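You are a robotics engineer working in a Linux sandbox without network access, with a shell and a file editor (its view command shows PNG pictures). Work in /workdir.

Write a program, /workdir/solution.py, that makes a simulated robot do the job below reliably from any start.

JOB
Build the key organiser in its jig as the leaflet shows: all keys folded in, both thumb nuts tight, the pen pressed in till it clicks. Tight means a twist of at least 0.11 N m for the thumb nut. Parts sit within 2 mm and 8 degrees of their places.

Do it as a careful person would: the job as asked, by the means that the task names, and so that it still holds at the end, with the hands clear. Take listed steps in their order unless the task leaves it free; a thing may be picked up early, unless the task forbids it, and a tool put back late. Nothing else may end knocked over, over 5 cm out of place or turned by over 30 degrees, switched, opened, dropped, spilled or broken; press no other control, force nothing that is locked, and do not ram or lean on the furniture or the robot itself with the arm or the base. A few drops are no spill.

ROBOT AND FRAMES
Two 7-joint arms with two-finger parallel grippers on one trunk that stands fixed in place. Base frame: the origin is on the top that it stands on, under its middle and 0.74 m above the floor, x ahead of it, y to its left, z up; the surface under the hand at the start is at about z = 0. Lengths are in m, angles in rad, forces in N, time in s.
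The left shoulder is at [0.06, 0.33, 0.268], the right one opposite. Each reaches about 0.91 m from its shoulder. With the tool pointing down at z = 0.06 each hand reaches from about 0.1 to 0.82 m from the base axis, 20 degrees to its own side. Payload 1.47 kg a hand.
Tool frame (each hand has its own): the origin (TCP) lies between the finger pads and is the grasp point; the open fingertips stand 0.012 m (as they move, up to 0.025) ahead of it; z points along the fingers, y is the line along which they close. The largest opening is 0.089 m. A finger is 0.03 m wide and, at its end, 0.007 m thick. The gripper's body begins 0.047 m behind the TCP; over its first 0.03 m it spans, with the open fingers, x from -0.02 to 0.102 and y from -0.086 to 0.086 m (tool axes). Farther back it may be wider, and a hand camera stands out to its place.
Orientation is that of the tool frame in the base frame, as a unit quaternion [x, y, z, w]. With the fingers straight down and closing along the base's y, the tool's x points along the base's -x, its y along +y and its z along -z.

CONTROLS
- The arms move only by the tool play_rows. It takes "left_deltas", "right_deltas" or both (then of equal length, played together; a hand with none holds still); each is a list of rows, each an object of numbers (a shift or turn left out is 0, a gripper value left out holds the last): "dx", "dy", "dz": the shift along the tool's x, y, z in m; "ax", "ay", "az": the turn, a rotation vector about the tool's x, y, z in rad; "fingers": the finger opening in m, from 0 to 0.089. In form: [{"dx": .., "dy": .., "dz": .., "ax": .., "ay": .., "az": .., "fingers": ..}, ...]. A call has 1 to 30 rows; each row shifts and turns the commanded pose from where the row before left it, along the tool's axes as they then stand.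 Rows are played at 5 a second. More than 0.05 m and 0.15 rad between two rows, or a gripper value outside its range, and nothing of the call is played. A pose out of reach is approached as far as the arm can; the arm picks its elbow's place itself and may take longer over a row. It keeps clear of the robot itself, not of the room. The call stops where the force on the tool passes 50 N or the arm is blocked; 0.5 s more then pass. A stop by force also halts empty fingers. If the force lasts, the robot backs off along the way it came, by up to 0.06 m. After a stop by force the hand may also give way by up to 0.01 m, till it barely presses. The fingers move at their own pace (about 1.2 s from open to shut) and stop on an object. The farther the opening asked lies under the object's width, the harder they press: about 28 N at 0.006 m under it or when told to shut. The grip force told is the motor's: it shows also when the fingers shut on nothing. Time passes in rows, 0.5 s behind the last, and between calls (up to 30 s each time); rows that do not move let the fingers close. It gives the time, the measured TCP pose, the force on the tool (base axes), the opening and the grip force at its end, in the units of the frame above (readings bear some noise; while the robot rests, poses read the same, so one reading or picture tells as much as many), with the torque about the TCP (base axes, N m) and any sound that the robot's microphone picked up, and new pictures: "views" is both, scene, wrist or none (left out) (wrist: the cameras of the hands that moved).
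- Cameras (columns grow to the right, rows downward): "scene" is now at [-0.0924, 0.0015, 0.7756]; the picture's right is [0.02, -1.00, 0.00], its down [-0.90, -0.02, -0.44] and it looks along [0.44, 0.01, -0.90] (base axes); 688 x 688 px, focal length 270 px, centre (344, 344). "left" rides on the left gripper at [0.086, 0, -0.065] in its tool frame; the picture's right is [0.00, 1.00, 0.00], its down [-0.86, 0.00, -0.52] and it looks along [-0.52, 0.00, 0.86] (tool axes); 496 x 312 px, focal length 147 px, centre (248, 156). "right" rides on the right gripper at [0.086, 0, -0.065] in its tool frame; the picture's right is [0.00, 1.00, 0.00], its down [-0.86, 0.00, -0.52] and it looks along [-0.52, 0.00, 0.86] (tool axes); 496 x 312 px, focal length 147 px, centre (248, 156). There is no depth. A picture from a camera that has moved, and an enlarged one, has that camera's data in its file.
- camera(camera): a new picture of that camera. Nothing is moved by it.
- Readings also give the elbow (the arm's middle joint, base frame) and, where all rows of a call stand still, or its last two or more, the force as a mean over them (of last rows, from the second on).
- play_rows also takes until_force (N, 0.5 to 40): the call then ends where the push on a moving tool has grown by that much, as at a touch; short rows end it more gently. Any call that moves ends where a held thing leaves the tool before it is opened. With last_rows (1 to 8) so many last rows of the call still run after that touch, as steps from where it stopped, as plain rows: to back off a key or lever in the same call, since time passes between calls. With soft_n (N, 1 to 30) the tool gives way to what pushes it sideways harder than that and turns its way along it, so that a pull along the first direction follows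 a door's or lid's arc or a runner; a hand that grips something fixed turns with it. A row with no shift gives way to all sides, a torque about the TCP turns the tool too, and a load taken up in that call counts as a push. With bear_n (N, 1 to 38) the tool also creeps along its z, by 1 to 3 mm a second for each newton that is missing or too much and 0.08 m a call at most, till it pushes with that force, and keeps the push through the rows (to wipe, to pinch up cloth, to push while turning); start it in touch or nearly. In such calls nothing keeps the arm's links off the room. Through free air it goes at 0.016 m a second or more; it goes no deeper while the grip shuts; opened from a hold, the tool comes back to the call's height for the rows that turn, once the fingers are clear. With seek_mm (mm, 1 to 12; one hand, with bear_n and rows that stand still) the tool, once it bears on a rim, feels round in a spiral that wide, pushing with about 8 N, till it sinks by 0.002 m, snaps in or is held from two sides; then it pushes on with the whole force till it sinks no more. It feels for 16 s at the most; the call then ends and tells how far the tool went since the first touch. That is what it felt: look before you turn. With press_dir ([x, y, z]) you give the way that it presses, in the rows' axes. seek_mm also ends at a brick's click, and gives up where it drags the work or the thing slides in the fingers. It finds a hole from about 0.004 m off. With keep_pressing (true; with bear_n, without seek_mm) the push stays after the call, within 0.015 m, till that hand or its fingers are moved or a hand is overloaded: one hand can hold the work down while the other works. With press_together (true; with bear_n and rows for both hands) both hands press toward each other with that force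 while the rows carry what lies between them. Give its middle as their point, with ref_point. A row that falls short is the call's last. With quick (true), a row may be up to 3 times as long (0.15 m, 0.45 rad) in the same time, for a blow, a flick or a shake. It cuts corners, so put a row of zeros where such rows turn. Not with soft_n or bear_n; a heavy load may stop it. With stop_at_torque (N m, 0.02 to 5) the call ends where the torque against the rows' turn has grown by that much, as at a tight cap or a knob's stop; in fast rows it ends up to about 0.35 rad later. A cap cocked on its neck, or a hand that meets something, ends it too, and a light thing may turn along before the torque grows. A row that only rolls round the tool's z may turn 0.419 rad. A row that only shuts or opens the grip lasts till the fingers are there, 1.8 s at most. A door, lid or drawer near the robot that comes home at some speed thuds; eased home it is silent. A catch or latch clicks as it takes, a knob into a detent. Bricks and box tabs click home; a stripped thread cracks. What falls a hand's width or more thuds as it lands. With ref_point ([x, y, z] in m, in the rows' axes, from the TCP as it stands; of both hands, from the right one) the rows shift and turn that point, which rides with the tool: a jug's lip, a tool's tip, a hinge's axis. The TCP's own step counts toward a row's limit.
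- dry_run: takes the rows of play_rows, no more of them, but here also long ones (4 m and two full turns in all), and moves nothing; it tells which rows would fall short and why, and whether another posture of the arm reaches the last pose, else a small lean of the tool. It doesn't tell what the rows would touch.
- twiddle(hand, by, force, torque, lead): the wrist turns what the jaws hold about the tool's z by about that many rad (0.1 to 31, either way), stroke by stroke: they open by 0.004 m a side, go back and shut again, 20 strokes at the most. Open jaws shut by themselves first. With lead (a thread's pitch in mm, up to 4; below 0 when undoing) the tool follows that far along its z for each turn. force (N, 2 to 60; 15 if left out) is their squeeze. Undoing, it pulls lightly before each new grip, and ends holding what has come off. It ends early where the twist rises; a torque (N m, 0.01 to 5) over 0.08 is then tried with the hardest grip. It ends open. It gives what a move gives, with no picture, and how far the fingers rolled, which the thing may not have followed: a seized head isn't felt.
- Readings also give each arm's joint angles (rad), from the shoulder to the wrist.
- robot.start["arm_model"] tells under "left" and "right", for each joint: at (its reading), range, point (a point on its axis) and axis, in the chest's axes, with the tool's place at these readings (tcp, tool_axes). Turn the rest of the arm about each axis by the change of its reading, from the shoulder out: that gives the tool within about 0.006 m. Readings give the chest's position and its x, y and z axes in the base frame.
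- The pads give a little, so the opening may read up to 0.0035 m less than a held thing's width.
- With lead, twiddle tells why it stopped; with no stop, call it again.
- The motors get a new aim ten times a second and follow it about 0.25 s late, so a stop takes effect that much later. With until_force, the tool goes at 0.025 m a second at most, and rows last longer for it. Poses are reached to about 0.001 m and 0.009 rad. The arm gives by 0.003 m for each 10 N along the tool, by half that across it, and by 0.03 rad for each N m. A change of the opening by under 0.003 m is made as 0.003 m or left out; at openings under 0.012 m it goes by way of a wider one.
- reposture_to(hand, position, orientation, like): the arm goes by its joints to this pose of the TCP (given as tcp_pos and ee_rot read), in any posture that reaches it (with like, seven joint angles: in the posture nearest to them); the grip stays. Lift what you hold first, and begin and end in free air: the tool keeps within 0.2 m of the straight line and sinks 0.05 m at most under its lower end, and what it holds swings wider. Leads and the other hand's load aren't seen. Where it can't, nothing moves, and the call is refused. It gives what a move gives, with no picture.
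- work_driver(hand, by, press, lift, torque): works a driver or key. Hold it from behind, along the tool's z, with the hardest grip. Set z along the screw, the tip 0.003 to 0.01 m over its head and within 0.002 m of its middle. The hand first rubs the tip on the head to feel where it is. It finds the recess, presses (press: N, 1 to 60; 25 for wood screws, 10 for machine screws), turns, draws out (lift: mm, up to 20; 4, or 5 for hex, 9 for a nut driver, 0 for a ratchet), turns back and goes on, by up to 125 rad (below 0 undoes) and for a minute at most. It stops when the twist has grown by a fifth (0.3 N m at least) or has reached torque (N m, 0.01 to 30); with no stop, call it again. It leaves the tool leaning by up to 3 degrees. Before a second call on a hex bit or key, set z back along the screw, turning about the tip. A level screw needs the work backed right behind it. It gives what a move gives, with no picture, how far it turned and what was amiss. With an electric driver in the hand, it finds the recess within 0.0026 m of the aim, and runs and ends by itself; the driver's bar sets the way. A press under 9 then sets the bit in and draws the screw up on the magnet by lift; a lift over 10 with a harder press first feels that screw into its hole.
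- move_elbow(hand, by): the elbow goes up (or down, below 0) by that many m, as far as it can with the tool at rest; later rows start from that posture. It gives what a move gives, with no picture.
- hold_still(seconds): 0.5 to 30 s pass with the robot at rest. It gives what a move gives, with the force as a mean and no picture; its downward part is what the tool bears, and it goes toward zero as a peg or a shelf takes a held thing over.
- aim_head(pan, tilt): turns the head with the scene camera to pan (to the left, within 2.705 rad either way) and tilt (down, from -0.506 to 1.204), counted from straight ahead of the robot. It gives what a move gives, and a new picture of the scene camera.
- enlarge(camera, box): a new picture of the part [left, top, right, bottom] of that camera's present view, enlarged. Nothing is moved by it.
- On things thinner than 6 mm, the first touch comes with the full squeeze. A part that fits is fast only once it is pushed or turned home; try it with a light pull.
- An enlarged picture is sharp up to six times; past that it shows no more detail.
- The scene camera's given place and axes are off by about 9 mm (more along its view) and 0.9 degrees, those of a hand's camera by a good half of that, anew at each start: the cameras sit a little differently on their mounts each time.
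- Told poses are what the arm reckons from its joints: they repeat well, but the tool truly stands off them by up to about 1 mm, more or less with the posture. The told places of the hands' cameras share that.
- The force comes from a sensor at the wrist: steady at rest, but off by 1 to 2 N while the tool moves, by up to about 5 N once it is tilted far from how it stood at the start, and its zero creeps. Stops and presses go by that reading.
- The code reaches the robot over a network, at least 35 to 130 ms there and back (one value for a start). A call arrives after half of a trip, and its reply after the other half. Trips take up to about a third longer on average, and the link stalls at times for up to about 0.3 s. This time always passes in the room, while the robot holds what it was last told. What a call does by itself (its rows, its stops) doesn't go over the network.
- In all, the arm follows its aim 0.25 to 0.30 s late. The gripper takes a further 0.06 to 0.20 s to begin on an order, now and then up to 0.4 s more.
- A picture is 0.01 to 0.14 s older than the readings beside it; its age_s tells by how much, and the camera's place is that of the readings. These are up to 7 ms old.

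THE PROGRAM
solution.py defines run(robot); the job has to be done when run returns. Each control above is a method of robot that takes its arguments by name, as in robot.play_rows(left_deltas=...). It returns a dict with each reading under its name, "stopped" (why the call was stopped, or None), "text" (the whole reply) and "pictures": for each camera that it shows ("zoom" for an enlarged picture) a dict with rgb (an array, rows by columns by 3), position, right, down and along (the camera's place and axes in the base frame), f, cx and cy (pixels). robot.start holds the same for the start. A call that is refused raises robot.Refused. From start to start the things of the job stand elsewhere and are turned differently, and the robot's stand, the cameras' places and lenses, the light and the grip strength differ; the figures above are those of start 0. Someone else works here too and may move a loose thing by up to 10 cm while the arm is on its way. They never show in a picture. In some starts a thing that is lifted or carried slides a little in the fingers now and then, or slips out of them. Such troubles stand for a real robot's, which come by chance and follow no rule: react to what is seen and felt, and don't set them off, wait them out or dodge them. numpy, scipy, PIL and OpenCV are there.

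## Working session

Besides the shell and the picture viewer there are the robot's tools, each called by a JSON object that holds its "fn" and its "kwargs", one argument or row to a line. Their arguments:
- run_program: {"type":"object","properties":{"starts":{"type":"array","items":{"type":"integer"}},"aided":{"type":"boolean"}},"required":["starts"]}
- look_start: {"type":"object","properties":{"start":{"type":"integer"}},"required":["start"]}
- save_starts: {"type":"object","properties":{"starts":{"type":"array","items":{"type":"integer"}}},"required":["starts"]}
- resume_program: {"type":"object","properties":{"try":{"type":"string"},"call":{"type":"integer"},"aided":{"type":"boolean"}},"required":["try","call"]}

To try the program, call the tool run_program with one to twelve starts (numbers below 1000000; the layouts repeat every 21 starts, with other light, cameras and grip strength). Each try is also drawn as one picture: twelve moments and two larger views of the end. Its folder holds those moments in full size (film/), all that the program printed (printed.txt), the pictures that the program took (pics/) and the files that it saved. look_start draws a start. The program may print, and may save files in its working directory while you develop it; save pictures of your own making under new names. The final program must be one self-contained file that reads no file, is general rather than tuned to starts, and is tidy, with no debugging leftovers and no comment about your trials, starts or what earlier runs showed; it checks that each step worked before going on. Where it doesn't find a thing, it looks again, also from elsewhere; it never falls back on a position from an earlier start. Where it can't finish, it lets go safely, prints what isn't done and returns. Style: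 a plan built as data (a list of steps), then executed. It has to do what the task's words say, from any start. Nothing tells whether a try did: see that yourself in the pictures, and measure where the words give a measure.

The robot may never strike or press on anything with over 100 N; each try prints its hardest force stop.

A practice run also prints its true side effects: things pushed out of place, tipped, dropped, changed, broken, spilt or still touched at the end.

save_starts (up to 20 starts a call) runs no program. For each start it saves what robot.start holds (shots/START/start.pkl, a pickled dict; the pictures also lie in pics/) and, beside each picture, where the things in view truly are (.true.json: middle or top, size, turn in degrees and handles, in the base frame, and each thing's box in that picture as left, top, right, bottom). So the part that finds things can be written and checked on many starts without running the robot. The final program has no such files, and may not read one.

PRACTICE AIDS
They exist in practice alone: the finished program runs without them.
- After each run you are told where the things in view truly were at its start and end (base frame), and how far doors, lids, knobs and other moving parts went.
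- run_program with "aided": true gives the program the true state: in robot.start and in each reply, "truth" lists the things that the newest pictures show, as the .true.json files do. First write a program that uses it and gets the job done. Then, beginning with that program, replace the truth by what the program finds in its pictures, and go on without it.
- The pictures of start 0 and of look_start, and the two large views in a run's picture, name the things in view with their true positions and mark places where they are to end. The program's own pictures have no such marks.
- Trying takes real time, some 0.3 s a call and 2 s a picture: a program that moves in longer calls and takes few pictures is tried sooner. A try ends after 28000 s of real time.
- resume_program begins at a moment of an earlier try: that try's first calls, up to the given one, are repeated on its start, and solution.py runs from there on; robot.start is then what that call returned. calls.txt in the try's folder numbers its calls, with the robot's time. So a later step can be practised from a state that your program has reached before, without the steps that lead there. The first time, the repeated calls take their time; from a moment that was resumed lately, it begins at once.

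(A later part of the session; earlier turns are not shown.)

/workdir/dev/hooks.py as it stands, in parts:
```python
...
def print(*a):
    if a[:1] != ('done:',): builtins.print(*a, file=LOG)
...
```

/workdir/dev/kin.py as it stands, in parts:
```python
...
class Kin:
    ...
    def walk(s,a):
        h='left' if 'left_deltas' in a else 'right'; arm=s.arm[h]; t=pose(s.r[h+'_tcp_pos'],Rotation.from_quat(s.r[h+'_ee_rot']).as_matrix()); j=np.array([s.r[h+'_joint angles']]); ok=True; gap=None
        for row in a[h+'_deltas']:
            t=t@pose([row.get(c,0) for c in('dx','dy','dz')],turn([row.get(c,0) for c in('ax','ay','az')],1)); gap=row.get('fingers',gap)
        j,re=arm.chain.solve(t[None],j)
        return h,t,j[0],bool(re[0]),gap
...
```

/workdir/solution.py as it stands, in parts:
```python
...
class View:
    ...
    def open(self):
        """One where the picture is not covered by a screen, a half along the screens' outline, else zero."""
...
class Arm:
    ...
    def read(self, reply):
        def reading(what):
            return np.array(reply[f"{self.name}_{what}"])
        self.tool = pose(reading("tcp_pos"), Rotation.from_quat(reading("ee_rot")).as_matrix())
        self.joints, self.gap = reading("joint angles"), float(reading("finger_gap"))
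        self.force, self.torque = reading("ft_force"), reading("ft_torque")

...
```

```bash
cd /workdir; cat src/a_geom.py src/b_parts.py
```

```text
import itertools
import math
from collections import Counter, namedtuple
from functools import cached_property, lru_cache

import cv2
import numpy as np
from scipy.optimize import least_squares
from scipy.spatial import ConvexHull
from scipy.spatial.transform import Rotation

MM = 0.001
DEG = math.pi / 180
X, Y, Z = np.eye(3)


# ---------------------------------------------------------------- poses

def turn(axis, angle):
    return Rotation.from_rotvec(np.asarray(axis, float) * angle).as_matrix()


def rotvec(matrix):
    return Rotation.from_matrix(matrix).as_rotvec()


def unit(vector):
    vector = np.asarray(vector, float)
    return vector / np.maximum(np.linalg.norm(vector, axis=-1, keepdims=True), 1e-12)


def pose(position=(0, 0, 0), rotation=None):
    """A 4 x 4 rigid transform."""
    result = np.eye(4)
    result[:3, 3] = position
    if rotation is not None:
        result[:3, :3] = rotation
    return result


def inverse(frame):
    return pose(-frame[:3, :3].T @ frame[:3, 3], frame[:3, :3].T)


def apply(frame, points):
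    return np.asarray(points, float) @ frame[:3, :3].T + frame[:3, 3]


def shifted(frame, by):
    """The frame moved along the base's axes."""
    return pose(frame[:3, 3] + by, frame[:3, :3])


def slid(x=0.0, y=0.0, z=0.0):
    return pose((x, y, z))


def spun(axis, angle):
    return pose(rotation=turn(axis, angle))


def yaw_of(frame):
    return math.atan2(frame[1, 0], frame[0, 0])


def tilt_of(frame):
    return math.acos(np.clip(frame[2, 2], -1, 1))


def apart(a, b):
    """Distance and angle between two frames."""
    return np.linalg.norm(a[:3, 3] - b[:3, 3]), np.linalg.norm(rotvec(a[:3, :3].T @ b[:3, :3]))


def about(point, frame):
    """The turn of the frame, made about that point."""
    return pose(point) @ frame @ pose(-np.asarray(point))


def righted(frame):
    """The frame turned upright by the shortest way."""
    return pose(frame[:3, 3], turn(unit(np.cross(frame[:3, 2], Z)), tilt_of(frame)) @ frame[:3, :3])


def level(position, yaw=0.0):
    return pose(position, turn(Z, yaw))


def on_table(frame):
    """The frame stood level on the table."""
    return level(frame[:3, 3] * (1, 1, 0), yaw_of(frame))


FINGERS_DOWN = spun(Y, math.pi)


# ---------------------------------------------------------------- shapes (given in mm)

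def circle(radius, x=0.0, sides=24):
    angles = np.arange(sides) * 2 * math.pi / sides
    return np.c_[x + radius * np.cos(angles), radius * np.sin(angles)]


def oblong(length, width, radius=0.0, x=0.0, y=0.0, steps=4):
    """A rectangle, its corners rounded by radius."""
    corners = []
    for quarter, (sx, sy) in enumerate(((1, 1), (-1, 1), (-1, -1), (1, -1))):
        for angle in np.linspace(0, math.pi / 2, steps + 1 if radius else 1) + quarter * math.pi / 2:
            corners.append((x + sx * (length / 2 - radius) + radius * math.cos(angle),
                            y + sy * (width / 2 - radius) + radius * math.sin(angle)))
    corners = np.array(corners)
    return corners[np.linalg.norm(corners - np.roll(corners, 1, 0), axis=1) > 1e-6]


def hull_planes(points):
    return np.unique(ConvexHull(points).equations.round(7), axis=0)


class Shape:
    """Convex solids for sight lines and clearances, and points on the edges that a picture shows."""

    def __init__(self, spacing=2.0):
        self.spacing = spacing * MM
        self.solids, self.corners, self.wells = [], [], []
        self.edges = np.zeros((0, 16))

    def solid(self, points):
        points = np.asarray(points, float) * MM
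        self.solids.append(hull_planes(points))
        self.corners.append(points)
        return self

    def block(self, outline, low, high):
        """An upright solid whose edges are not looked for."""
        return self.solid([(x, y, z) for x, y in outline for z in (low, high)])

    def prism(self, outline, low, high, paint=1):
        return self.loft([np.c_[outline, np.full(len(outline), z)] for z in (low, high)], paint)

    def loft(self, rings, paint=1):
        """A solid through rings of points that run anticlockwise about the way from the first to the last."""
        self.solid(np.vstack(rings))
        self._trace(np.array(rings) * MM, paint, -1)
        return self

    def well(self, outline, low, high, through=True):
        """A hole or a pocket in the solid that was added last."""
        rings = np.array([np.c_[outline, np.full(len(outline), z)] for z in (low, high)]) * MM
        self.wells.append((hull_planes(rings.reshape(-1, 3)), low * MM, high * MM, through))
        self._trace(rings, 0, len(self.wells) - 1)
        return self

    def _trace(self, rings, paint, well):
        along = np.roll(rings, -1, 1) - rings
        walls = unit(np.cross(along[:-1], rings[1:] - rings[:-1])) * (-1 if well >= 0 else 1)
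        cap = np.tile(unit(np.cross(rings[0], along[0]).sum(0)), (1, rings.shape[1], 1))
        faces = np.concatenate([-cap, walls, cap])
        for k, ring in enumerate(rings):
            lengths = np.linalg.norm(along[k], axis=1)
            marks = np.r_[0, np.cumsum(lengths)]
            count = max(int(marks[-1] / self.spacing), 16 if marks[-1] > 10 * MM else 4)
            for at in (np.arange(count) + 0.37) * marks[-1] / count:
                i = np.searchsorted(marks, at) - 1
                self._edge(ring[i] + along[k, i] * (at - marks[i]) / lengths[i], along[k, i],
                           faces[k, i], faces[k + 1, i], paint, well)
        for k in range(len(rings) - 1 if well < 0 else 0):
            for i, rise in enumerate(rings[k + 1] - rings[k]):
                count = int(np.linalg.norm(rise) / self.spacing)
                for share in (np.arange(count) + 0.5) / max(count, 1):
                    self._edge(rings[k, i] + rise * share, rise, walls[k, i - 1], walls[k, i], paint, well)

    def _edge(self, point, tangent, face_a, face_b, paint, well):
        sharp = face_a @ face_b < 0.5
        row = np.r_[point, unit(tangent), face_a, face_b, sharp, paint, len(self.solids) - 1, well]
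        self.edges = np.vstack([self.edges, row])

    def join(self, other, frame):
        """Adds another shape that stands at frame, which may be turned only about z."""
        back = inverse(frame)
        edges = other.edges.copy()
        edges[:, :12] = (edges[:, :12].reshape(-1, 4, 3) @ frame[:3, :3].T).reshape(-1, 12)
        edges[:, :3] += frame[:3, 3]
        edges[:, 14] += len(self.solids)
        edges[:, 15] += (edges[:, 15] >= 0) * len(self.wells)
        self.edges = np.vstack([self.edges, edges])
        self.solids += [planes @ back for planes in other.solids]
        self.corners += [apply(frame, points) for points in other.corners]
        self.wells += [(planes @ back, low + frame[2, 3], high + frame[2, 3], through)
                       for planes, low, high, through in other.wells]
        return self

    def only(self, wanted):
        """Keeps just the edge points for which wanted, given their places in mm, is true."""
        self.edges = self.edges[wanted(*self.edges[:, :3].T / MM)]
        return self

    @property
    def points(self):
        return np.vstack(self.corners)

    @property
    def middle(self):
        return (self.points.min(0) + self.points.max(0)) / 2

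    @cached_property
    def skin(self):
        """Points along the edges of the solids, some millimetres apart."""
        points = []
        for corners in self.corners:
            hull = ConvexHull(corners)
            for face, (simplex, neighbours) in enumerate(zip(hull.simplices, hull.neighbors)):
                for k, neighbour in enumerate(neighbours):
                    if face < neighbour and hull.equations[face, :3] @ hull.equations[neighbour, :3] < 0.8:
                        a, b = corners[np.delete(simplex, k)]
                        points.append(np.linspace(a, b, int(np.linalg.norm(b - a) / (4 * MM)) + 2))
        points = np.vstack(points)
        return points[np.unique((points / (1.5 * MM)).round(), axis=0, return_index=True)[1]]

    def distance(self, points):
        """A lower bound of the points' distances from the shape; below zero inside it."""
        return np.min([(points @ planes[:, :3].T + planes[:, 3]).max(-1) for planes in self.solids], axis=0)

    def hides(self, points, eye, owners=None):
        """Which of the points lie behind the shape as seen from eye, all in the shape's own frame."""
        hidden = np.zeros(len(points), bool)
        for index, planes in enumerate(self.solids):
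            start = points @ planes[:, :3].T + planes[:, 3] + 0.1 * MM
            rate = planes[:, :3] @ eye + planes[:, 3] - start
            crossing = -start / np.where(np.abs(rate) < 1e-12, 1e-12, rate)
            behind = np.where(rate < 0, crossing, 0).max(1).clip(0) < np.where(rate >= 0, crossing, 1).min(1)
            hidden |= behind if owners is None else behind & (owners != index)
        return hidden

    def outline(self, eye):
        """Indices of the edge points that face eye, and which of them lie on the silhouette."""
        points, sight = self.edges[:, :3], eye - self.edges[:, :3]
        front_a = (self.edges[:, 6:9] * sight).sum(1) > 0
        front_b = (self.edges[:, 9:12] * sight).sum(1) > 0
        rim = front_a != front_b
        seen = rim | (front_a & (self.edges[:, 12] > 0))
        for index, (planes, low, high, through) in enumerate(self.wells):
            mine = np.flatnonzero(self.edges[:, 15] == index)
            mouth = high if eye[2] > high else low
            deep = np.abs(points[mine, 2] - mouth) > 1e-6
            leave = points[mine] + sight[mine] * ((mouth - points[mine, 2]) / sight[mine, 2])[:, None]
            clear = (leave @ planes[:, :3].T + planes[:, 3]).max(1) < 1e-6
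            seen[mine] = (~deep | clear) & (eye[2] > high or (through and eye[2] < low))
            if through and (leave[deep] @ planes[:, :3].T + planes[:, 3]).max(1).min() < 1e-6:
                reach = points[mine] + sight[mine] * ((low + high - mouth - points[mine, 2]) / sight[mine, 2])[:, None]
                rim[mine] &= (reach @ planes[:, :3].T + planes[:, 3]).max(1) < 1e-6
            else:
                rim[mine] = False
        seen = np.flatnonzero(seen)
        if len(self.solids) > 1:
            seen = seen[~self.hides(points[seen], eye, self.edges[seen, 14])]
        return seen, rim[seen]


# ---------------------------------------------------------------- the kit and the gripper

POST_AT, POST_TOP, TAB_TOP = 47, 32, 10
PLATE = oblong(120, 26, 13, steps=5)
SLOT_OUTLINE = oblong(67.4, 7.7)
KEY_OUTLINE = [(10.8, 4), (9.9, 7.3), (7.3, 9.9), (3.7, 11), (-3.7, 11), (-7.3, 9.9), (-9.9, 7.3), (-11, 3.7),
               (-11, -3.7), (-9.9, -7.3), (-7.3, -9.9), (-3.7, -11), (3.7, -11), (7.3, -9.9), (9.9, -7.3),
               (10.8, -4), (41.1, -4), (43.9, -1.3), (37, 3.7), (34, 1.1), (31, 3.3), (28, 0.8), (24.9, 3.6),
               (22, 1.5), (19.2, 4)]


def holed_plate(thickness):
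    shape = Shape().prism(PLATE, 0, thickness)
    for x in (POST_AT, -POST_AT):
        shape.well(circle(3.1, x), 0, thickness)
    return shape


def posts():
    shape, profile = Shape(1.0), ((2.5, 6), (2.5, POST_TOP - 1), (1.6, POST_TOP))
    for x in (POST_AT, -POST_AT):
        shape.loft([np.c_[circle(radius, x, 16), np.full(16, z)] for radius, z in profile], paint=2)
    return shape


def barrel():
    """The pen without its tab, along x with its tip ahead."""
    profile = ((2.3, -32.5), (3, -31.8), (3, 22.3), (0.4, 32.4))
    return Shape(1.2).loft([np.c_[np.full(16, x), circle(radius, sides=16)] for radius, x in profile])


def parts_board(stands):
    """A board with its felt, whose rim is looked for, and the little stands that carry the parts."""
    shape = Shape(8.0).prism(oblong(157.4, 197.6), 7.9, 8).only(lambda x, y, z: z > 7.95)
    shape.block(oblong(170, 210), 0, 7.7)
    for length, width, x, y, top in stands:
        shape.block(oblong(length, width, x=x, y=y), 8, top)
    return shape


def finger():
    """The finger on the tool's +y side, from the end of its pad's face."""
    shape = Shape(1.5)
    for width, inner, outer, end, radius, length in ((29, 0, 2, -1.2, 2.3, 40), (32, 2, 6.9, 0, 3.6, 42),
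                                                     (15.9, 6.9, 13.9, -6.4, 7.9, 52)):
        x, z = oblong(width, length, radius, y=end - length / 2, steps=3).T
        shape.loft([np.c_[x, np.full(len(x), y), z] for y in (outer, inner)])
    points, owners = shape.edges[:, :3], shape.edges[:, 14]
    buried = [((points @ planes[:, :3].T + planes[:, 3]).max(1) < 0.3 * MM) & (owners != index)
              for index, planes in enumerate(shape.solids)]
    shape.edges[:, 12] = 0
    return shape.only(lambda x, y, z: (z > -34) & ~np.any(buried, axis=0))


KEY_STANDS = [(36, 11, -28, y, 16) for y in (-30, -75)]
PLATE_STANDS = [(8, 21, x, y, 16) for y in (70, 20) for x in (25, -25)]
BRASS_BOARD = parts_board(KEY_STANDS + PLATE_STANDS + [(11, 11, 48, y, 16) for y in (-30, -75)])
STEEL_BOARD = parts_board(KEY_STANDS + PLATE_STANDS[:2] + [(77, 5, 0, y, 13) for y in (13.5, 26.5)]
                          + [(5, 18, x, 20, 13) for x in (36, -36)])
BOARD = parts_board([])
LEAFLET = Shape(10.0).loft([[(x, y, z) for y, z in ((-96, 0), (96, 0), (-48, 265), (-52, 265))] for x in (-210, 210)])
JIG = Shape(3.0).prism(oblong(159.4, 71.4, 5), 0, 18).well(oblong(121.2, 27.2), 13.4, 18, through=False)
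POSTS = posts()
POST_SCALE = Shape().prism(PLATE, 0, 6).join(POSTS, np.eye(4))
KEY = Shape(1.2).prism(KEY_OUTLINE, 0, 2.2).well(circle(3.1), 0, 2.2)
LINER = holed_plate(2)
RING = Shape(1.2).prism(circle(8.85), 0, 3).well(circle(3.1), 0, 3)
PEN_SCALE = holed_plate(8).well(SLOT_OUTLINE, 3.5, 8, through=False)
SLOT = Shape().block(PLATE, 0, 8).well(SLOT_OUTLINE, 3.5, 8, through=False).only(lambda x, y, z: z > 7)
NUT = (Shape(1.2).prism(circle(7), -6, -2.1).only(lambda x, y, z: z < -2.2)
       .prism(circle(9.8), -2.1, 6).well(circle(2.6), -6, 6, through=False))
ON_NUT = np.array([(x, y, 6) for radius in (4.2, 5.6, 7, 8.4) for x, y in circle(radius, sides=20)]) * MM
BARREL = barrel()
PEN = barrel().join(Shape(0.8).prism(oblong(15.4, 6, 0.4, steps=2), 2.8, TAB_TOP), np.eye(4))
WITHIN_TAB = np.array(list(itertools.product(np.linspace(-8, 8, 33), (-1.5, 1.5), (3.3, 6.5, 9.2)))) * MM
FINGER = finger()
PALM = Shape().block(oblong(60, 90, x=8), -100, -47)
FOOT = Shape().block(circle(82), 0, 65).block(circle(56), 65, 320)
BULK = Shape().block(oblong(128, 80, x=42), -110, -47).block(oblong(90, 90, 30, steps=1), -300, -100)


def fingertip(gap):
    """How far the fingertips stand ahead of the tool's origin at this opening."""
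    return (math.sqrt(55 ** 2 - (gap / MM / 2 - 8.95) ** 2) - 30.24) * MM


def fingers(gap):
    side = slid(0, gap / 2, fingertip(gap))
    return Shape().join(FINGER, side).join(FINGER, spun(Z, math.pi) @ side)


def linkage(gap):
    """The bars that carry the fingers."""
    half, tip = gap / MM / 2, fingertip(gap) / MM
    shape = Shape()
    for side in (1, -1):
        section = [(half + 2, tip - 42), (half + 16, tip - 36), (min(half + 54, 87), -38), (45, -75), (10, -50)]
        shape.solid([(x, side * y, z) for y, z in section for x in (-18, 18)])
    return shape
```

```bash
cd /workdir; cat src/c_fit.py
```

```text
# ---------------------------------------------------------------- pictures and model fitting

class View:
    """A picture, the pose of its camera (x right, y down, z along) and what stands in front of it."""

    def __init__(self, rgb, camera, focal, centre, screens=()):
        self.rgb, self.camera, self.focal = rgb, camera, focal
        self.centre = np.asarray(centre, float) - 0.5
        self.screens = list(screens)
        self.size = np.array(rgb.shape[1::-1])

    def project(self, points):
        local = (np.asarray(points) - self.camera[:3, 3]) @ self.camera[:3, :3]
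        depth = np.maximum(local[..., 2:], 1e-3)
        return self.centre + self.focal * local[..., :2] / depth, depth[..., 0]

    def on_level(self, pixels, height):
        """Where the sight lines of the pixels meet a level plane."""
        flat = (np.asarray(pixels, float) - self.centre) / self.focal
        rays = np.concatenate([flat, np.ones_like(flat[..., :1])], -1) @ self.camera[:3, :3].T
        return self.camera[:3, 3] + rays * (height - self.camera[2, 3]) / np.minimum(rays[..., 2:], -1e-3)

    def shows(self, points, others=(), border=3):
        """Which points lie in the picture and behind nothing known."""
        pixels = self.project(points)[0]
        seen = ((pixels > border) & (pixels < self.size - 1 - border)).all(1)
        for shape, frame in self.screens + list(others):
            back = inverse(frame)
            seen[seen] = ~shape.hides(apply(back, points[seen]), apply(back, self.camera[:3, 3]))
        return seen

    def from_above(self, centre, radius, pitch):
        """The square round centre as a camera at the same place would see it looking straight down."""
        eye, size = self.camera[:3, 3], int(2 * radius / pitch)
        plan = View(np.empty((size, size, 0)), pose(eye, turn(X, math.pi)), (eye[2] - centre[2]) / pitch,
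                    size / 2 + (eye - centre)[:2] * (1, -1) / pitch, self.screens)
        pixels = self.project(plan.on_level(np.dstack(np.meshgrid(*[np.arange(size)] * 2)), centre[2]))[0]
        finer = pitch * self.focal / np.linalg.norm(centre - eye)
        plan.rgb = sample(cv2.GaussianBlur(self.tone, (0, 0), max(0.35 * finer, 0.3)), pixels)
        plan.open = sample(self.open, pixels, cv2.BORDER_CONSTANT)
        return plan

    def seen_from(self, frame):
        """The same picture with its places given in the frame's own axes."""
        back = inverse(frame)
        return View(self.rgb, back @ self.camera, self.focal, self.centre + 0.5,
                    [(shape, back @ each) for shape, each in self.screens])

    @cached_property
    def tone(self):
        return cv2.GaussianBlur(self.rgb.astype(np.float32), (0, 0), 0.6)

    @cached_property
    def open(self):
        """One where the picture is not covered by a screen, a half along the screens' outline, else zero."""
        mask = np.ones(self.size[::-1], np.float32)
        for shape, frame in self.screens:
            for corners in shape.corners:
                pixels, depth = self.project(apply(frame, corners))
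                if depth.min() > 20 * MM:
                    cv2.fillConvexPoly(mask, cv2.convexHull(pixels.round().astype(np.int32)), 0)
        return (cv2.erode(mask, np.ones((9, 9))) + cv2.dilate(mask, np.ones((9, 9)))) / 2

    @lru_cache(maxsize=20)
    def cues(self, paint, blur):
        """Two layers for the direction of any edge, as a doubled angle, and two for the way out of the paint."""
        if blur:
            return cv2.GaussianBlur(self.cues(paint, 0), (0, 0), blur) * np.float32(blur)
        root = np.sqrt(self.tone + 20)
        colour = 2 * root - root.mean(2, keepdims=True)
        (dx, px), (dy, py) = ([cv2.Sobel(layer, -1, *way, scale=1 / 8) for layer in (colour, paint(self.tone))]
                              for way in ((1, 0), (0, 1)))
        edge = np.dstack([(dx * dx - dy * dy).mean(2), 2 * (dx * dy).mean(2)])
        edge /= (dx * dx + dy * dy).mean(2, keepdims=True) + 0.4 ** 2
        outward = -np.dstack([px, py]) / (np.hypot(px, py)[..., None] + 0.12)
        return (np.dstack([edge, outward]) * (self.open[..., None] > 0.9)).astype(np.float32)


def sample(image, pixels, border=cv2.BORDER_REPLICATE):
    grid = pixels.reshape(-1, pixels.shape[-2], 2).astype(np.float32)
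    return cv2.remap(image, grid, None, cv2.INTER_LINEAR, borderMode=border).reshape(pixels.shape[:-1] + image.shape[2:])


Trace = namedtuple("Trace", "index rim points pixels normals slopes scale")


def trace(shape, frame, view, others=(), screened=True):
    """The shape's visible edge points in a view, their outward normals there, and how they follow the pose."""
    eye = view.camera[:3, 3]
    index, rim = shape.outline(apply(inverse(frame), eye))
    points = apply(frame, shape.edges[index, :3])
    if screened:
        keep = view.shows(points, others)
        keep[keep] = view.open[tuple(view.project(points[keep])[0].round().astype(int).T[::-1])] != 0.5
        index, rim, points = index[keep], rim[keep], points[keep]
    edges = shape.edges[index]
    pixels, depth = view.project(points)
    across = unit(np.cross(edges[:, 3:6] @ frame[:3, :3].T, points - eye))
    outward = (edges[:, 6:9] + edges[:, 9:12]) @ frame[:3, :3].T
    across *= np.where((across * outward).sum(1) < 0, -1, 1)[:, None]
    flat = across @ view.camera[:3, :2]
    scale = view.focal / depth / np.linalg.norm(flat, axis=1)
    slopes = np.c_[across, np.cross(points - frame[:3, 3], across)] * scale[:, None]
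    return Trace(index, rim, points, pixels, unit(flat), slopes, view.focal / depth)


def uncrowded(found, gap):
    """Leaves out the inner edges that run within gap pixels of the silhouette."""
    keep = np.ones(len(found.index), bool)
    if found.rim.any() and not found.rim.all():
        away = found.pixels[~found.rim, None] - found.pixels[found.rim]
        nearest = (away ** 2).sum(2).argmin(1)
        away = away[np.arange(len(nearest)), nearest]
        keep[~found.rim] = np.abs((away * found.normals[found.rim][nearest]).sum(1)) > gap
    return Trace(*(column[keep] for column in found))


def contrasts(view, found, reach):
    """Edge strength along each normal, every half pixel out to reach."""
    steps = np.arange(-2 * reach - 1, 2 * reach + 2) * 0.5
    line = found.pixels[:, None] + steps[:, None] * found.normals[:, None]
    side = found.normals[:, None, ::-1] * (1, -1)
    profile = sum(sample(view.tone, line + side * k) for k in (-1.2, 0, 1.2)) / 3
    change = profile[:, 2:] - profile[:, :-2]
    light = (profile[:, 2:] + profile[:, :-2]).mean(2) / 2
    grey = change.mean(2, keepdims=True)
    strength = np.sqrt(grey[..., 0] ** 2 + 3 * ((change - grey) ** 2).mean(2))
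    return steps[1:-1], strength * 12 / np.sqrt(light + 25)


def peaks(steps, strength, most=4):
    """The offsets and strengths of each row's strongest local maxima."""
    before, here, after = strength[:, :-2], strength[:, 1:-1], strength[:, 2:]
    height = np.where((here > before) & (here >= after), here, 0)
    offset = steps[1:-1] + 0.25 * ((after - before) / np.maximum(2 * here - before - after, 1e-6)).clip(-1, 1)
    best = np.argsort(-height, axis=1)[:, :most]
    return np.take_along_axis(offset, best, 1), np.take_along_axis(height, best, 1)


def nudged(frame, step):
    return pose(frame[:3, 3] + step[:3], turn(step[3:], 1.0) @ frame[:3, :3])


FREE = np.array([30 * MM] * 3 + [30 * DEG] * 3)
FLAT = np.array([30 * MM] * 2 + [0.5 * MM] + [0.15 * DEG] * 2 + [30 * DEG])


def refine(shape, frame, views, widths=(3.0, 1.5, 0.8, 0.6), others=(), prior=None, slack=FREE):
    """Pulls a pose onto the edges in the views; widths are the rounds' catch ranges in pixels.

    The shape may be a list, with one shape for each view."""
    prior = frame if prior is None else prior
    shapes = shape if isinstance(shape, list) else [shape] * len(views)
    for width in widths:
        slopes, offsets, weights = [], [], []
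        for shape, view in zip(shapes, views):
            found = uncrowded(trace(shape, frame, view, others), 1.5 + 2.5 * width)
            if len(found.index) >= 4:
                offset, height = peaks(*contrasts(view, found, math.ceil(2.5 * width) + 1))
                slopes.append(found.slopes)
                offsets.append(offset)
                weights.append(height ** 2 / (height ** 2 + 8 ** 2) * np.sqrt(height / 20))
        if not slopes:
            break
        slopes, offsets, weights = np.vstack(slopes), np.vstack(offsets), np.vstack(weights)
        drift, step = offset_of(frame, prior), np.zeros(6)
        for _ in range(6):
            miss = offsets - (slopes @ step)[:, None]
            belief = weights * np.exp(-0.5 * (miss / width) ** 2)
            belief /= (belief.sum(1, keepdims=True) + 0.15) * (2 * width) ** 2
            step = np.linalg.solve(slopes.T @ (slopes * belief.sum(1)[:, None]) + np.diag(slack ** -2.0),
                                   slopes.T @ (belief * offsets).sum(1) - drift / slack ** 2)
        frame = nudged(frame, step)
    return frame


def support(shape, frame, views, others=()):
    """How well the views' edges bear a pose out, from 0 to 1, and on how many edge points that rests."""
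    marks = []
    for shape, view in zip(shape if isinstance(shape, list) else [shape] * len(views), views):
        found = uncrowded(trace(shape, frame, view, others), 2.5)
        if len(found.index) >= 4:
            offset, height = peaks(*contrasts(view, found, 3))
            marks.append((height ** 2 / (height ** 2 + 6 ** 2) * np.exp(-0.5 * (offset / 0.7) ** 2)).max(1))
    marks = np.concatenate(marks) if marks else np.zeros(0)
    return marks.sum() / (len(marks) + 5), len(marks)


def tracked(shape, frame, views, doubt, others=(), slack=None):
    """The best fit from many starts within doubt of the frame, with its support less a price for the distance."""
    fits = []
    for step in np.random.default_rng(0).normal(size=(40, 6)) * doubt * np.linspace(0, 1.3, 40)[:, None]:
        start = nudged(frame, step)
        fit = refine(shape, start, views, (4, 2.5, 1.5, 0.8, 0.6), others, start, doubt if slack is None else slack)
        price = 0.008 * ((offset_of(fit, frame) / doubt) ** 2).sum()
        fits.append((support(shape, fit, views, others)[0] - price, fit))
    return max(fits, key=lambda each: each[0])


SLIPPED = np.array([4 * MM, 0.6 * MM, 1.5 * MM, 1.5 * DEG, 5 * DEG, 3 * DEG])


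def gripped(shape, grip, pinched, view):
    """The support and the pose of a shape that the fingers pinch at that point of it, from a view in the tool's axes.

    One picture tells its bearing well and its distance poorly. Things slide along the fingers, not across them,
    so the distance is that at which the pinched point keeps its x, unless the picture speaks clearly against it."""
    widths, sight = (4, 2.5, 1.5, 0.8, 0.6), apply(grip, pinched) - view.camera[:3, 3]
    slack = np.array([5 * MM, 0.4 * MM, 0.5 * MM, 1.5 * DEG, 3 * DEG, 4 * DEG])
    seen = refine(shape, grip, [view], widths, slack=slack * (1, 1, 0.16, 1, 1, 1))
    if support(shape, seen, [view])[0] < 0.55:
        seen = max(seen, tracked(shape, grip, [view], SLIPPED, slack=slack)[1], key=lambda each: support(shape, each, [view])[0])
    drift = (apply(seen, pinched) - apply(grip, pinched))[0]
    kept = shifted(seen, (np.clip(drift, -0.4 * MM, 0.4 * MM) - drift) * sight / sight[0])
    kept = refine(shape, kept, [view], widths[2:], slack=slack * (0.02, 1, 1, 1, 1, 1))
    merits = [support(shape, each, [view])[0] for each in (kept, seen)]
    return max(merits), seen if merits[1] > merits[0] + 0.2 else kept


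def offset_of(frame, origin):
    """The step that leads from origin to frame."""
    return np.r_[frame[:3, 3] - origin[:3, 3], rotvec(frame[:3, :3] @ origin[:3, :3].T)]


def calibration(sightings):
    """The turn and shift of a camera on its tool under which its sightings agree.

    Each is a view, a shape, its pose as fitted there, and whether it rides on the tool or lies on the table.
    What lies on the table is one and the same thing."""
    weights = []
    for view, shape, frame, rides in sightings:
        slopes = trace(shape, frame, view, screened=not rides).slopes
        doubt = np.repeat((0.1 * MM, 0.4 * DEG) if rides else (0.25 * MM, 0.1 * DEG), 3)
        weights.append(np.linalg.inv(np.linalg.cholesky(9 * np.linalg.inv(slopes.T @ slopes) + np.diag(doubt ** 2))))
    lying = next((frame for _, _, frame, rides in sightings if not rides), np.eye(4))

    def misses(guess):
        change, place = nudged(np.eye(4), guess[:6]), level(lying[:3, 3] * (1, 1, 0) + guess[6:9], yaw_of(lying) + guess[9])
        terms = [weight @ offset_of(view.tool @ change @ inverse(view.tool) @ frame, view.tool if rides else place)
                 for weight, (view, _, frame, rides) in zip(weights, sightings)]
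        return np.concatenate(terms + [guess[3:6] / DEG, [guess[8] / (0.7 * MM)], guess[6:]])

    return nudged(np.eye(4), least_squares(misses, np.zeros(10), x_scale=MM).x[:6])


def cue_weights(normals, painted):
    """What each layer of the cues counts for on an edge with this outward normal."""
    x, y = normals[..., 0], normals[..., 1]
    return np.stack([x * x - y * y, 2 * x * y, x * painted, y * painted], -1)


def silhouette_marks(shape, positions, rotations, view, paint, blur):
    """How well the silhouette and the holes' mouths fit the view's blurred cues, for many poses at once."""
    edges = shape.edges[::1 + len(shape.edges) // 300].astype(np.float32)
    to_camera = (view.camera[:3, :3].T @ rotations).astype(np.float32)
    origin = ((positions - view.camera[:3, 3]) @ view.camera[:3, :3]).astype(np.float32)
    eyes = -(origin[:, None] @ to_camera)[:, 0]
    front_a, front_b = (eyes @ faces.T > (faces * edges[:, :3]).sum(1) for faces in (edges[:, 6:9], edges[:, 9:12]))
    mouths = np.where(np.abs(edges[:, 8]) > 0.9, front_a, front_b)
    which, index = np.nonzero(np.where(edges[:, 15] < 0, front_a != front_b, mouths))
    points, tangents, outward = ((to_camera @ vectors.T)[which, :, index]
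                                 for vectors in (edges[:, :3], edges[:, 3:6], edges[:, 6:9] + edges[:, 9:12]))
    points += origin[which]
    across = np.cross(tangents, points)
    normals = unit(across[:, :2]) * np.sign((across * outward).sum(1))[:, None]
    pixels = view.centre + view.focal * points[:, :2] / np.maximum(points[:, 2:], 1e-3)
    pixels = np.resize(pixels, (len(pixels) // 1000 + 1, 1000, 2))
    cues = sample(view.cues(paint, blur), pixels, cv2.BORDER_CONSTANT).reshape(-1, 4)[:len(index)]
    marks = (cues * cue_weights(normals, edges[index, 13] == 1)).sum(1)
    return np.bincount(which, marks, len(positions)) / (np.bincount(which, minlength=len(positions)) + 1)


def search(shape, paint, frames, views, spread, blurs=(2.5, 1.8, 1.2, 0.8, 0.6), crowd=240):
    """The best pose near the frames, by a crowd of trial poses that closes in; blurs are in mm.

    The spread is that of shifts along and turns about the base axes. The shape may be a list, one for each view."""
    dice = np.random.default_rng(0)
    shapes = shape if isinstance(shape, list) else [shape] * len(views)
    middle = shapes[0].points.mean(0)
    places, rotations = np.array([apply(frame, middle) for frame in frames]), np.array(frames)[:, :3, :3]
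    for step, blur in enumerate(np.repeat(blurs, 2)):
        parents = np.arange(crowd * (1 if step else 3)) % len(places)
        moves = dice.normal(size=(len(parents), 6)) * spread * 0.72 ** step * dice.uniform(0.2, 1, (len(parents), 1))
        moves[:len(places)] = 0
        places = places[parents] + moves[:, :3]
        rotations = Rotation.from_rotvec(moves[:, 3:]).as_matrix() @ rotations[parents]
        marks = 0
        for shape, view in zip(shapes, views):
            pixels = blur * MM * view.focal / view.project(places[0])[1]
            marks = marks + silhouette_marks(shape, places - rotations @ middle, rotations, view, paint,
                                             1.5 ** round(math.log(max(pixels, 1), 1.5)))
        best = np.argsort(-marks)[:12]
        places, rotations = places[best], rotations[best]
    return pose(places[0] - rotations[0] @ middle, rotations[0])


def propose(kind, rotations, view, centre, radius, most):
    """Likely poses of a kind of thing that rests round centre, by sliding its silhouettes over the view from above."""
    middle = kind.shape.points.mean(0)
    reach = np.linalg.norm(kind.shape.points - middle, axis=1).max()
    places = [centre + Z * ((middle - kind.shape.points) @ rotation[2]).max() for rotation in rotations]
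    plan = view.from_above(places[0], radius + reach, kind.pitch * MM)
    size, pad = plan.size[0], int(3 * reach / MM / kind.pitch)
    weights = cue_weights(np.tile(circle(1, sides=16), (2, 1)), np.arange(32) >= 16).astype(np.float32)
    maps = np.pad(np.tensordot(weights, plan.cues(kind.paint, 1.2), (1, 2)), ((0, 0), (pad, pad), (pad, pad)))
    best, which = np.zeros((size, size), np.float32), np.zeros((size, size), int)
    for index, (rotation, place) in enumerate(zip(rotations, places)):
        found = trace(kind.shape, pose(place - rotation @ middle, rotation), plan, screened=False)
        rim = np.flatnonzero(found.rim)[::1 + found.rim.sum() // 90]
        offsets = (found.pixels[rim] - plan.project(place)[0]).round().astype(int).clip(-pad, pad) + pad
        layers = np.round(np.arctan2(*found.normals[rim].T[::-1]) * 8 / math.pi).astype(int) % 16
        marks = np.zeros_like(best)
        for (x, y), layer in zip(offsets, layers + 16 * (kind.shape.edges[found.index[rim], 13] == 1)):
            marks += maps[layer, y:y + size, x:x + size]
        marks /= len(rim)
        which[marks > best] = index
        best = np.maximum(best, marks)
    apart_by = 2 * int(0.4 * min(reach, 25 * MM) / MM / kind.pitch) + 1
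    rows, columns = np.nonzero((best == cv2.dilate(best, np.ones((apart_by, apart_by)))) & (best > 0.1))
    proposals = []
    for k in np.argsort(-best[rows, columns])[:most]:
        index = which[rows[k], columns[k]]
        rotation, place = rotations[index], plan.on_level((columns[k], rows[k]), places[index][2])
        proposals.append((best[rows[k], columns[k]], pose(place - rotation @ middle, rotation)))
    return proposals
```

```bash
cd /workdir; cat src/e_chain.py src/f_arm.py; python3 -m pyflakes solution.py 2>&1 | head; awk 'length>125' solution.py | wc -l; awk '{print length}' solution.py | sort -n | tail -3
```

```text
# ---------------------------------------------------------------- arm kinematics

COLUMN, SHOULDER, UPPER_ARM = slice(3), slice(5), slice(6)
MOVING, ARM, WRIST_AND_HAND = slice(3, None), slice(3, 11), slice(8, None)
NEARLY_STRETCHED = 0.7


class Chain:
    """One arm's joints, with balls that stand for its links. Postures come in batches, seven angles each."""

    def __init__(self, model, chest):
        self.rest = np.array(model["at"])
        self.low, self.high = np.array(model["range"]).T
        self.low[3] = NEARLY_STRETCHED
        self.points = apply(chest, model["point"])
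        self.axes = unit(np.array(model["axis"]) @ chest[:3, :3].T)
        self.skews = np.cross(np.eye(3), self.axes[:, None])
        self.tcp = chest @ pose(model["tcp"], Rotation.from_matrix(np.transpose(model["tool_axes"])).as_matrix())
        self.shoulder = self.points[1]
        elbow, wrist, flange = self.points[[3, 5, 6]]
        balls = [(0, self.shoulder * (1, 1, 0.15), 0.065), (0, self.shoulder * (1, 1, 0.55), 0.06),
                 (0, self.shoulder, 0.06), *[(0, self.shoulder + side * self.axes[1], 0.06) for side in (-0.058, 0.058)],
                 (1, (self.shoulder + self.points[2]) / 2, 0.06), (2, elbow, 0.08),
                 (3, (elbow + wrist) / 2, 0.06), (4, wrist, 0.055),
                 (5, flange - 0.09 * self.tcp[:3, 2], 0.05), (5, flange - 0.02 * self.tcp[:3, 2], 0.045)]
        balls += [(6, apply(self.tcp, place), radius) for place, radius in (
            ((0, 0, -0.1), 0.045), ((0.08, 0, -0.07), 0.035), ((0, 0.045, -0.045), 0.03),
            ((0, -0.045, -0.045), 0.03), ((0, 0, 0), 0.028))]
        self.owners, self.centres, self.radii = (np.array(column) for column in zip(*balls))

    def links(self, joints):
        """How each link is displaced from where it stood at the start."""
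        angles = (joints - self.rest)[..., None, None]
        moves = np.tile(np.eye(4), angles.shape[:-2] + (1, 1))
        moves[..., :3, :3] += np.sin(angles) * self.skews + (1 - np.cos(angles)) * (self.skews @ self.skews)
        moves[..., :3, 3] = self.points - (moves[..., :3, :3] @ self.points[..., None])[..., 0]
        for k in range(1, 7):
            moves[..., k, :, :] = moves[..., k - 1, :, :] @ moves[..., k, :, :]
        return moves

    def tool(self, joints):
        return self.links(joints)[..., 6, :, :] @ self.tcp

    def balls(self, joints):
        moves = self.links(joints)[..., self.owners, :, :]
        return (moves[..., :3, :3] @ self.centres[..., None])[..., 0] + moves[..., :3, 3]

    def seeds(self, goals, twist):
        """Elbow-up postures near the goals, with the third joint at twist."""
        joints = np.tile((0, -0.3, twist, 2.1, 0, 1.3, 0.0), (len(goals), 1))
        have, want = self.tool(joints[0])[:3, 3] - self.shoulder, goals[:, :3, 3] - self.shoulder
        joints[:, 0] = (np.arctan2(want[:, 1], want[:, 0]) - math.atan2(have[1], have[0])) * self.axes[0, 2]
        rest = self.tool(joints)[:, :3, :3].transpose(0, 2, 1) @ goals[:, :3, :3]
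        roll = np.arctan2(rest[:, 1, 0] - rest[:, 0, 1], rest[:, 0, 0] + rest[:, 1, 1])
        joints[:, 6] = roll * np.sign(self.axes[6] @ self.tcp[:3, 2])
        return joints

    def solve(self, goals, joints, rounds=14, margin=0.04):
        """Postures that reach the goals from these seeds with the third joint held, and which of them do."""
        joints = np.array(joints, float)
        for _ in range(rounds):
            moves = self.links(joints)
            tool = moves[:, 6] @ self.tcp
            axes = (moves[..., :3, :3] @ self.axes[..., None])[..., 0]
            points = (moves[..., :3, :3] @ self.points[..., None])[..., 0] + moves[..., :3, 3]
            slopes = np.concatenate([np.cross(axes, tool[:, None, :3, 3] - points), 0.2 * axes], 2)
            slopes[:, 2] = 0
            miss = np.c_[goals[:, :3, 3] - tool[:, :3, 3],
                         0.1 * np.cross(tool[:, :3, :3], goals[:, :3, :3], axis=1).sum(2)]
            normal = slopes @ slopes.transpose(0, 2, 1) + 1e-5 * np.eye(7)
            step = np.linalg.solve(normal, slopes @ miss[..., None])[..., 0]
            joints += step / np.maximum(np.abs(step).max(1, keepdims=True) / 0.4, 1)
        joints[:, 6] = (joints[:, 6] + math.pi) % (2 * math.pi) - math.pi
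        return joints, (np.linalg.norm(miss, axis=1) < 1 * MM) & (self.margins(joints).min(1) > margin)

    def margins(self, joints):
        return np.minimum(joints - self.low, self.high - joints)

    def own_room(self, balls):
        """The least room between the wrist or hand and the arm's own foot and upper arm."""
        gaps = np.linalg.norm(balls[..., UPPER_ARM, None, :] - balls[..., None, WRIST_AND_HAND, :], axis=-1)
        return (gaps - self.radii[UPPER_ARM, None] - self.radii[WRIST_AND_HAND]).min((-1, -2))

    def room(self, balls, others, which=MOVING):
        """The least room between this arm's moving links and some of the other arm's balls."""
        gaps = np.linalg.norm(balls[..., MOVING, None, :] - others[which], axis=-1)
        return (gaps - self.radii[MOVING, None] - self.radii[which]).min((-1, -2))


# ---------------------------------------------------------------- the robot's arms and their cameras

GIVE = 0.43 * MM


class Trouble(Exception):
    """Something did not go as planned; the step may be tried again."""


class Blocked(Trouble):
    """An arm met something on a long move."""


class Dropped(Exception):
    """A part has left the fingers; its frame is where that was noticed."""

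    def __init__(self, thing):
        super().__init__(f"the {thing.kind.name} slipped out of the fingers")
        self.thing = thing


def quaternion(frame):
    return Rotation.from_matrix(frame[:3, :3]).as_quat().tolist()


def camera_of(picture):
    axes = np.c_[picture["right"], picture["down"], picture["along"]]
    return pose(picture["position"], Rotation.from_matrix(axes).as_matrix())


class Arm:
    """One arm: its newest readings, the pose that it was last told, and its camera."""

    def __init__(self, robot, name, arms):
        self.robot, self.name, self.arms = robot, name, arms
        start = robot.start
        chest = pose(start["chest position"], np.transpose(start["chest axes"]))
        self.chain = Chain(start["arm_model"][name], chest)
        self.foot = pose(self.chain.shoulder * (1, 1, 0))
        self.read(start)
        self.aim = self.tool
        picture = start["pictures"][name]
        self.mount = self.told_mount = inverse(self.tool) @ camera_of(picture)
        self.lens = picture["f"], (picture["cx"], picture["cy"])
        self.size = np.array(picture["rgb"].shape[1::-1])
        self.held, self.clicked = None, False

    @property
    def other(self):
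        return next(arm for arm in self.arms if arm is not self)

    def read(self, reply):
        def reading(what):
            return np.array(reply[f"{self.name}_{what}"])
        self.tool = pose(reading("tcp_pos"), Rotation.from_quat(reading("ee_rot")).as_matrix())
        self.joints, self.gap = reading("joint angles"), float(reading("finger_gap"))
        self.force, self.torque = reading("ft_force"), reading("ft_torque")

    def call(self, control, **arguments):
        try:
            reply = getattr(self.robot, control)(**arguments)
        except self.robot.Refused as refusal:
            raise Trouble(f"{control} was refused: {refusal}") from None
        for arm in self.arms:
            arm.read(reply)
        if reply["stopped"] or control == "twiddle":
            self.aim = self.tool
        self.clicked |= any(sound in str(reply.get("heard")) for sound in ("snap", "click"))
        for arm in self.arms:
            if arm.held:
                arm.held.frame = arm.tool @ arm.held.grip
                if arm.gap < 0.3 * arm.held.hold.width:
                    thing, arm.held = arm.held, None
                    raise Dropped(thing)
        return reply

    def rows(self, goals, stride=0.03, swing=0.12):
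        """Rows that lead the commanded pose along straight lines through the goals."""
        rows, at = [], self.aim
        for goal in goals:
            shift, spin = goal[:3, 3] - at[:3, 3], rotvec(at[:3, :3].T @ goal[:3, :3])
            count = max(1, math.ceil(np.linalg.norm(shift) / stride), math.ceil(np.linalg.norm(spin) / swing))
            for k in range(count):
                local = (at[:3, :3] @ turn(spin, k / count)).T @ shift
                rows.append(dict(zip(("dx", "dy", "dz", "ax", "ay", "az"), (np.r_[local, spin] / count).tolist())))
            at = goal
        return rows

    def play(self, rows, **options):
        return self.call("play_rows", **{f"{self.name}_deltas": rows}, **options)

    def move(self, *goals, gap=None, stride=0.03, **options):
        """Moves along straight lines; tells why the move was stopped, if it was."""
        rows = self.rows(goals, stride)
        if gap is not None:
            rows[0]["fingers"] = float(gap)
        self.aim = goals[-1]
        for first in range(0, len(rows), 30):
            stopped = self.play(rows[first:first + 30], **options)["stopped"]
            if stopped:
                return stopped
        return None

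    def reach(self, *goals, **options):
        """Moves through free air and makes sure that the last goal is reached."""
        stopped = self.move(*goals, **options)
        if stopped or apart(self.tool, goals[-1])[0] > 4 * MM:
            raise Trouble(f"the {self.name} hand did not get to its goal: {stopped}")

    def feel(self, goal, force):
        """Moves slowly to goal or till something is touched, and tells if that happened."""
        return bool(self.move(goal, stride=3 * MM, until_force=force))

    def bear(self, force, gap=None, **options):
        """Presses straight down with this force, setting the fingers meanwhile if a gap is given."""
        rows = [{}, {}] + ([] if gap is None else [{"fingers": float(gap)}])
        self.play(rows, bear_n=force, press_dir=(-self.tool[2, :3]).tolist(), **options)
        self.aim = shifted(self.tool, -GIVE * max(self.force[2], 0) * Z)

    def can_move(self, *goals):
        rows = self.rows(goals, stride=0.2, swing=0.6)
        return "short" not in self.robot.dry_run(**{f"{self.name}_deltas": rows})["text"]

    def grip(self, gap):
        self.play([{"fingers": float(gap)}])

    def let_go(self, gap):
        thing, self.held = self.held, None
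        self.grip(gap)
        return thing

    def swing_to(self, goal, joints):
        """Moves by the joints; where something is in the way, goes back."""
        for frame, like in ((goal, joints), (self.tool, self.joints)):
            self.aim = self.tool
            stopped = self.call("reposture_to", hand=self.name, position=frame[:3, 3].tolist(),
                                orientation=quaternion(frame), like=like.tolist())["stopped"]
            if not stopped and frame is goal:
                self.aim = goal
                return
        self.aim = self.tool
        raise Blocked(f"the {self.name} arm was stopped on its way")

    def screens(self, tool, gap):
        return [(shape, tool) for shape in (fingers(gap), linkage(gap), PALM)]

    def sight(self, tool, gap=None):
        """What the camera would take in from this pose of the tool, as a view without a picture."""
        return View(np.empty((*self.size[::-1], 0)), tool @ self.mount, *self.lens,
                    self.screens(tool, self.gap if gap is None else gap))

    def snap(self, points, zoom=None):
        """An enlarged picture of the points: a single one, or as many joined as that zoom needs."""
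        self.call("hold_still", seconds=0.5)
        pixels = self.sight(self.tool).project(points)[0].clip(0, self.size)
        low, high = pixels.min(0) - 3, pixels.max(0) + 3
        units = self.size // math.gcd(*self.size.tolist())
        wanted = ((high - low) / self.size).max() if zoom is None else 1 / zoom
        tile = units * math.ceil(np.clip(wanted, 1 / 6, 1) * self.size[0] / units[0])
        counts = np.clip(np.ceil((high - low) / tile - 0.15), 1, self.size // tile).astype(int)
        corner = np.clip(np.round((low + high - counts * tile) / 2), 0, self.size - counts * tile).astype(int)
        tiles = [[self.robot.enlarge(camera=self.name, box=np.r_[first, first + tile].tolist())["pictures"]["zoom"]
                  for first in corner + tile * [(column, row) for column in range(counts[0])]]
                 for row in range(counts[1])]
        first = tiles[0][0]
        tool = pose(self.tool[:3, 3], camera_of(first)[:3, :3] @ self.told_mount[:3, :3].T)
        view = View(np.vstack([np.hstack([picture["rgb"] for picture in row]) for row in tiles]), tool @ self.mount,
                    first["f"], (first["cx"], first["cy"]), self.screens(tool, self.gap))
        view.tool = tool
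        return view

    def remount(self, change, views):
        """Corrects the camera's place on the tool, also in views that it has taken."""
        self.mount = change @ self.mount
        for view in views:
            view.camera = view.tool @ self.mount
python3.13: No module named pyflakes
12
129
129
129
```

```bash
cd /workdir; python3 - <<'E'
import ast,re,collections
src=open('solution.py').read(); t=ast.parse(src)
words=collections.Counter(re.findall(r'[A-Za-z_]\w*',src))
defs=set()
for n in ast.walk(t):
    if isinstance(n,(ast.FunctionDef,ast.ClassDef)): defs.add(n.name)
    if isinstance(n,ast.Name) and isinstance(n.ctx,ast.Store): defs.add(n.id)
    if isinstance(n,ast.Attribute) and isinstance(n.ctx,ast.Store): defs.add(n.attr)
    if isinstance(n,ast.arg): defs.add(n.arg)
loads=collections.Counter()
for n in ast.walk(t):
    if isinstance(n,ast.Name) and isinstance(n.ctx,ast.Load): loads[n.id]+=1
    if isinstance(n,ast.Attribute) and isinstance(n.ctx,ast.Load): loads[n.attr]+=1
print([d for d in defs if not loads[d]])
for f in ast.walk(t):
    if isinstance(f,ast.FunctionDef):
        L={n.id for n in ast.walk(f) if isinstance(n,ast.Name) and isinstance(n.ctx,ast.Load)}
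        S={n.id for n in ast.walk(f) if isinstance(n,ast.Name) and isinstance(n.ctx,ast.Store)}|{a.arg for a in f.args.args}
        u=[s for s in S-L if s not in('_','self')]
        if u: print(f.name,u)
E
grep -n "Blocked\|isinstance(shape, list)\|\.torque\|\.sight(" solution.py; grep -n "refine(\[\|search(\[\|support(\[" solution.py; grep -n "support(.*)\[1\]" solution.py; ls runs/030_start27 | head -20; cat runs/030_start27/printed.txt | head
```

```text
['_', 'torque']
512:    shapes = shape if isinstance(shape, list) else [shape] * len(views)
539:    for shape, view in zip(shape if isinstance(shape, list) else [shape] * len(views), views):
637:    shapes = shape if isinstance(shape, list) else [shape] * len(views)
1068:class Blocked(Trouble):
1115:        self.force, self.torque = reading("ft_force"), reading("ft_torque")
1200:        raise Blocked(f"the {self.name} arm was stopped on its way")
1213:        pixels = self.sight(self.tool).project(points)[0].clip(0, self.size)
2159:        return 3 * (1 - arm.sight(tool).shows(points, [(arm.held.shape, tool @ arm.held.grip)], 15).mean())
calls.txt
film
film.png
log.txt
pics
printed.txt
solution.py
tape.pkl
END  #492 bore 24 {'seek_mm': 3} [170.3 -61.7  64.6] [-0.6 -0.7  1.4] err [ 1.69  0.25 -0.58] t0 y-43.0
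```

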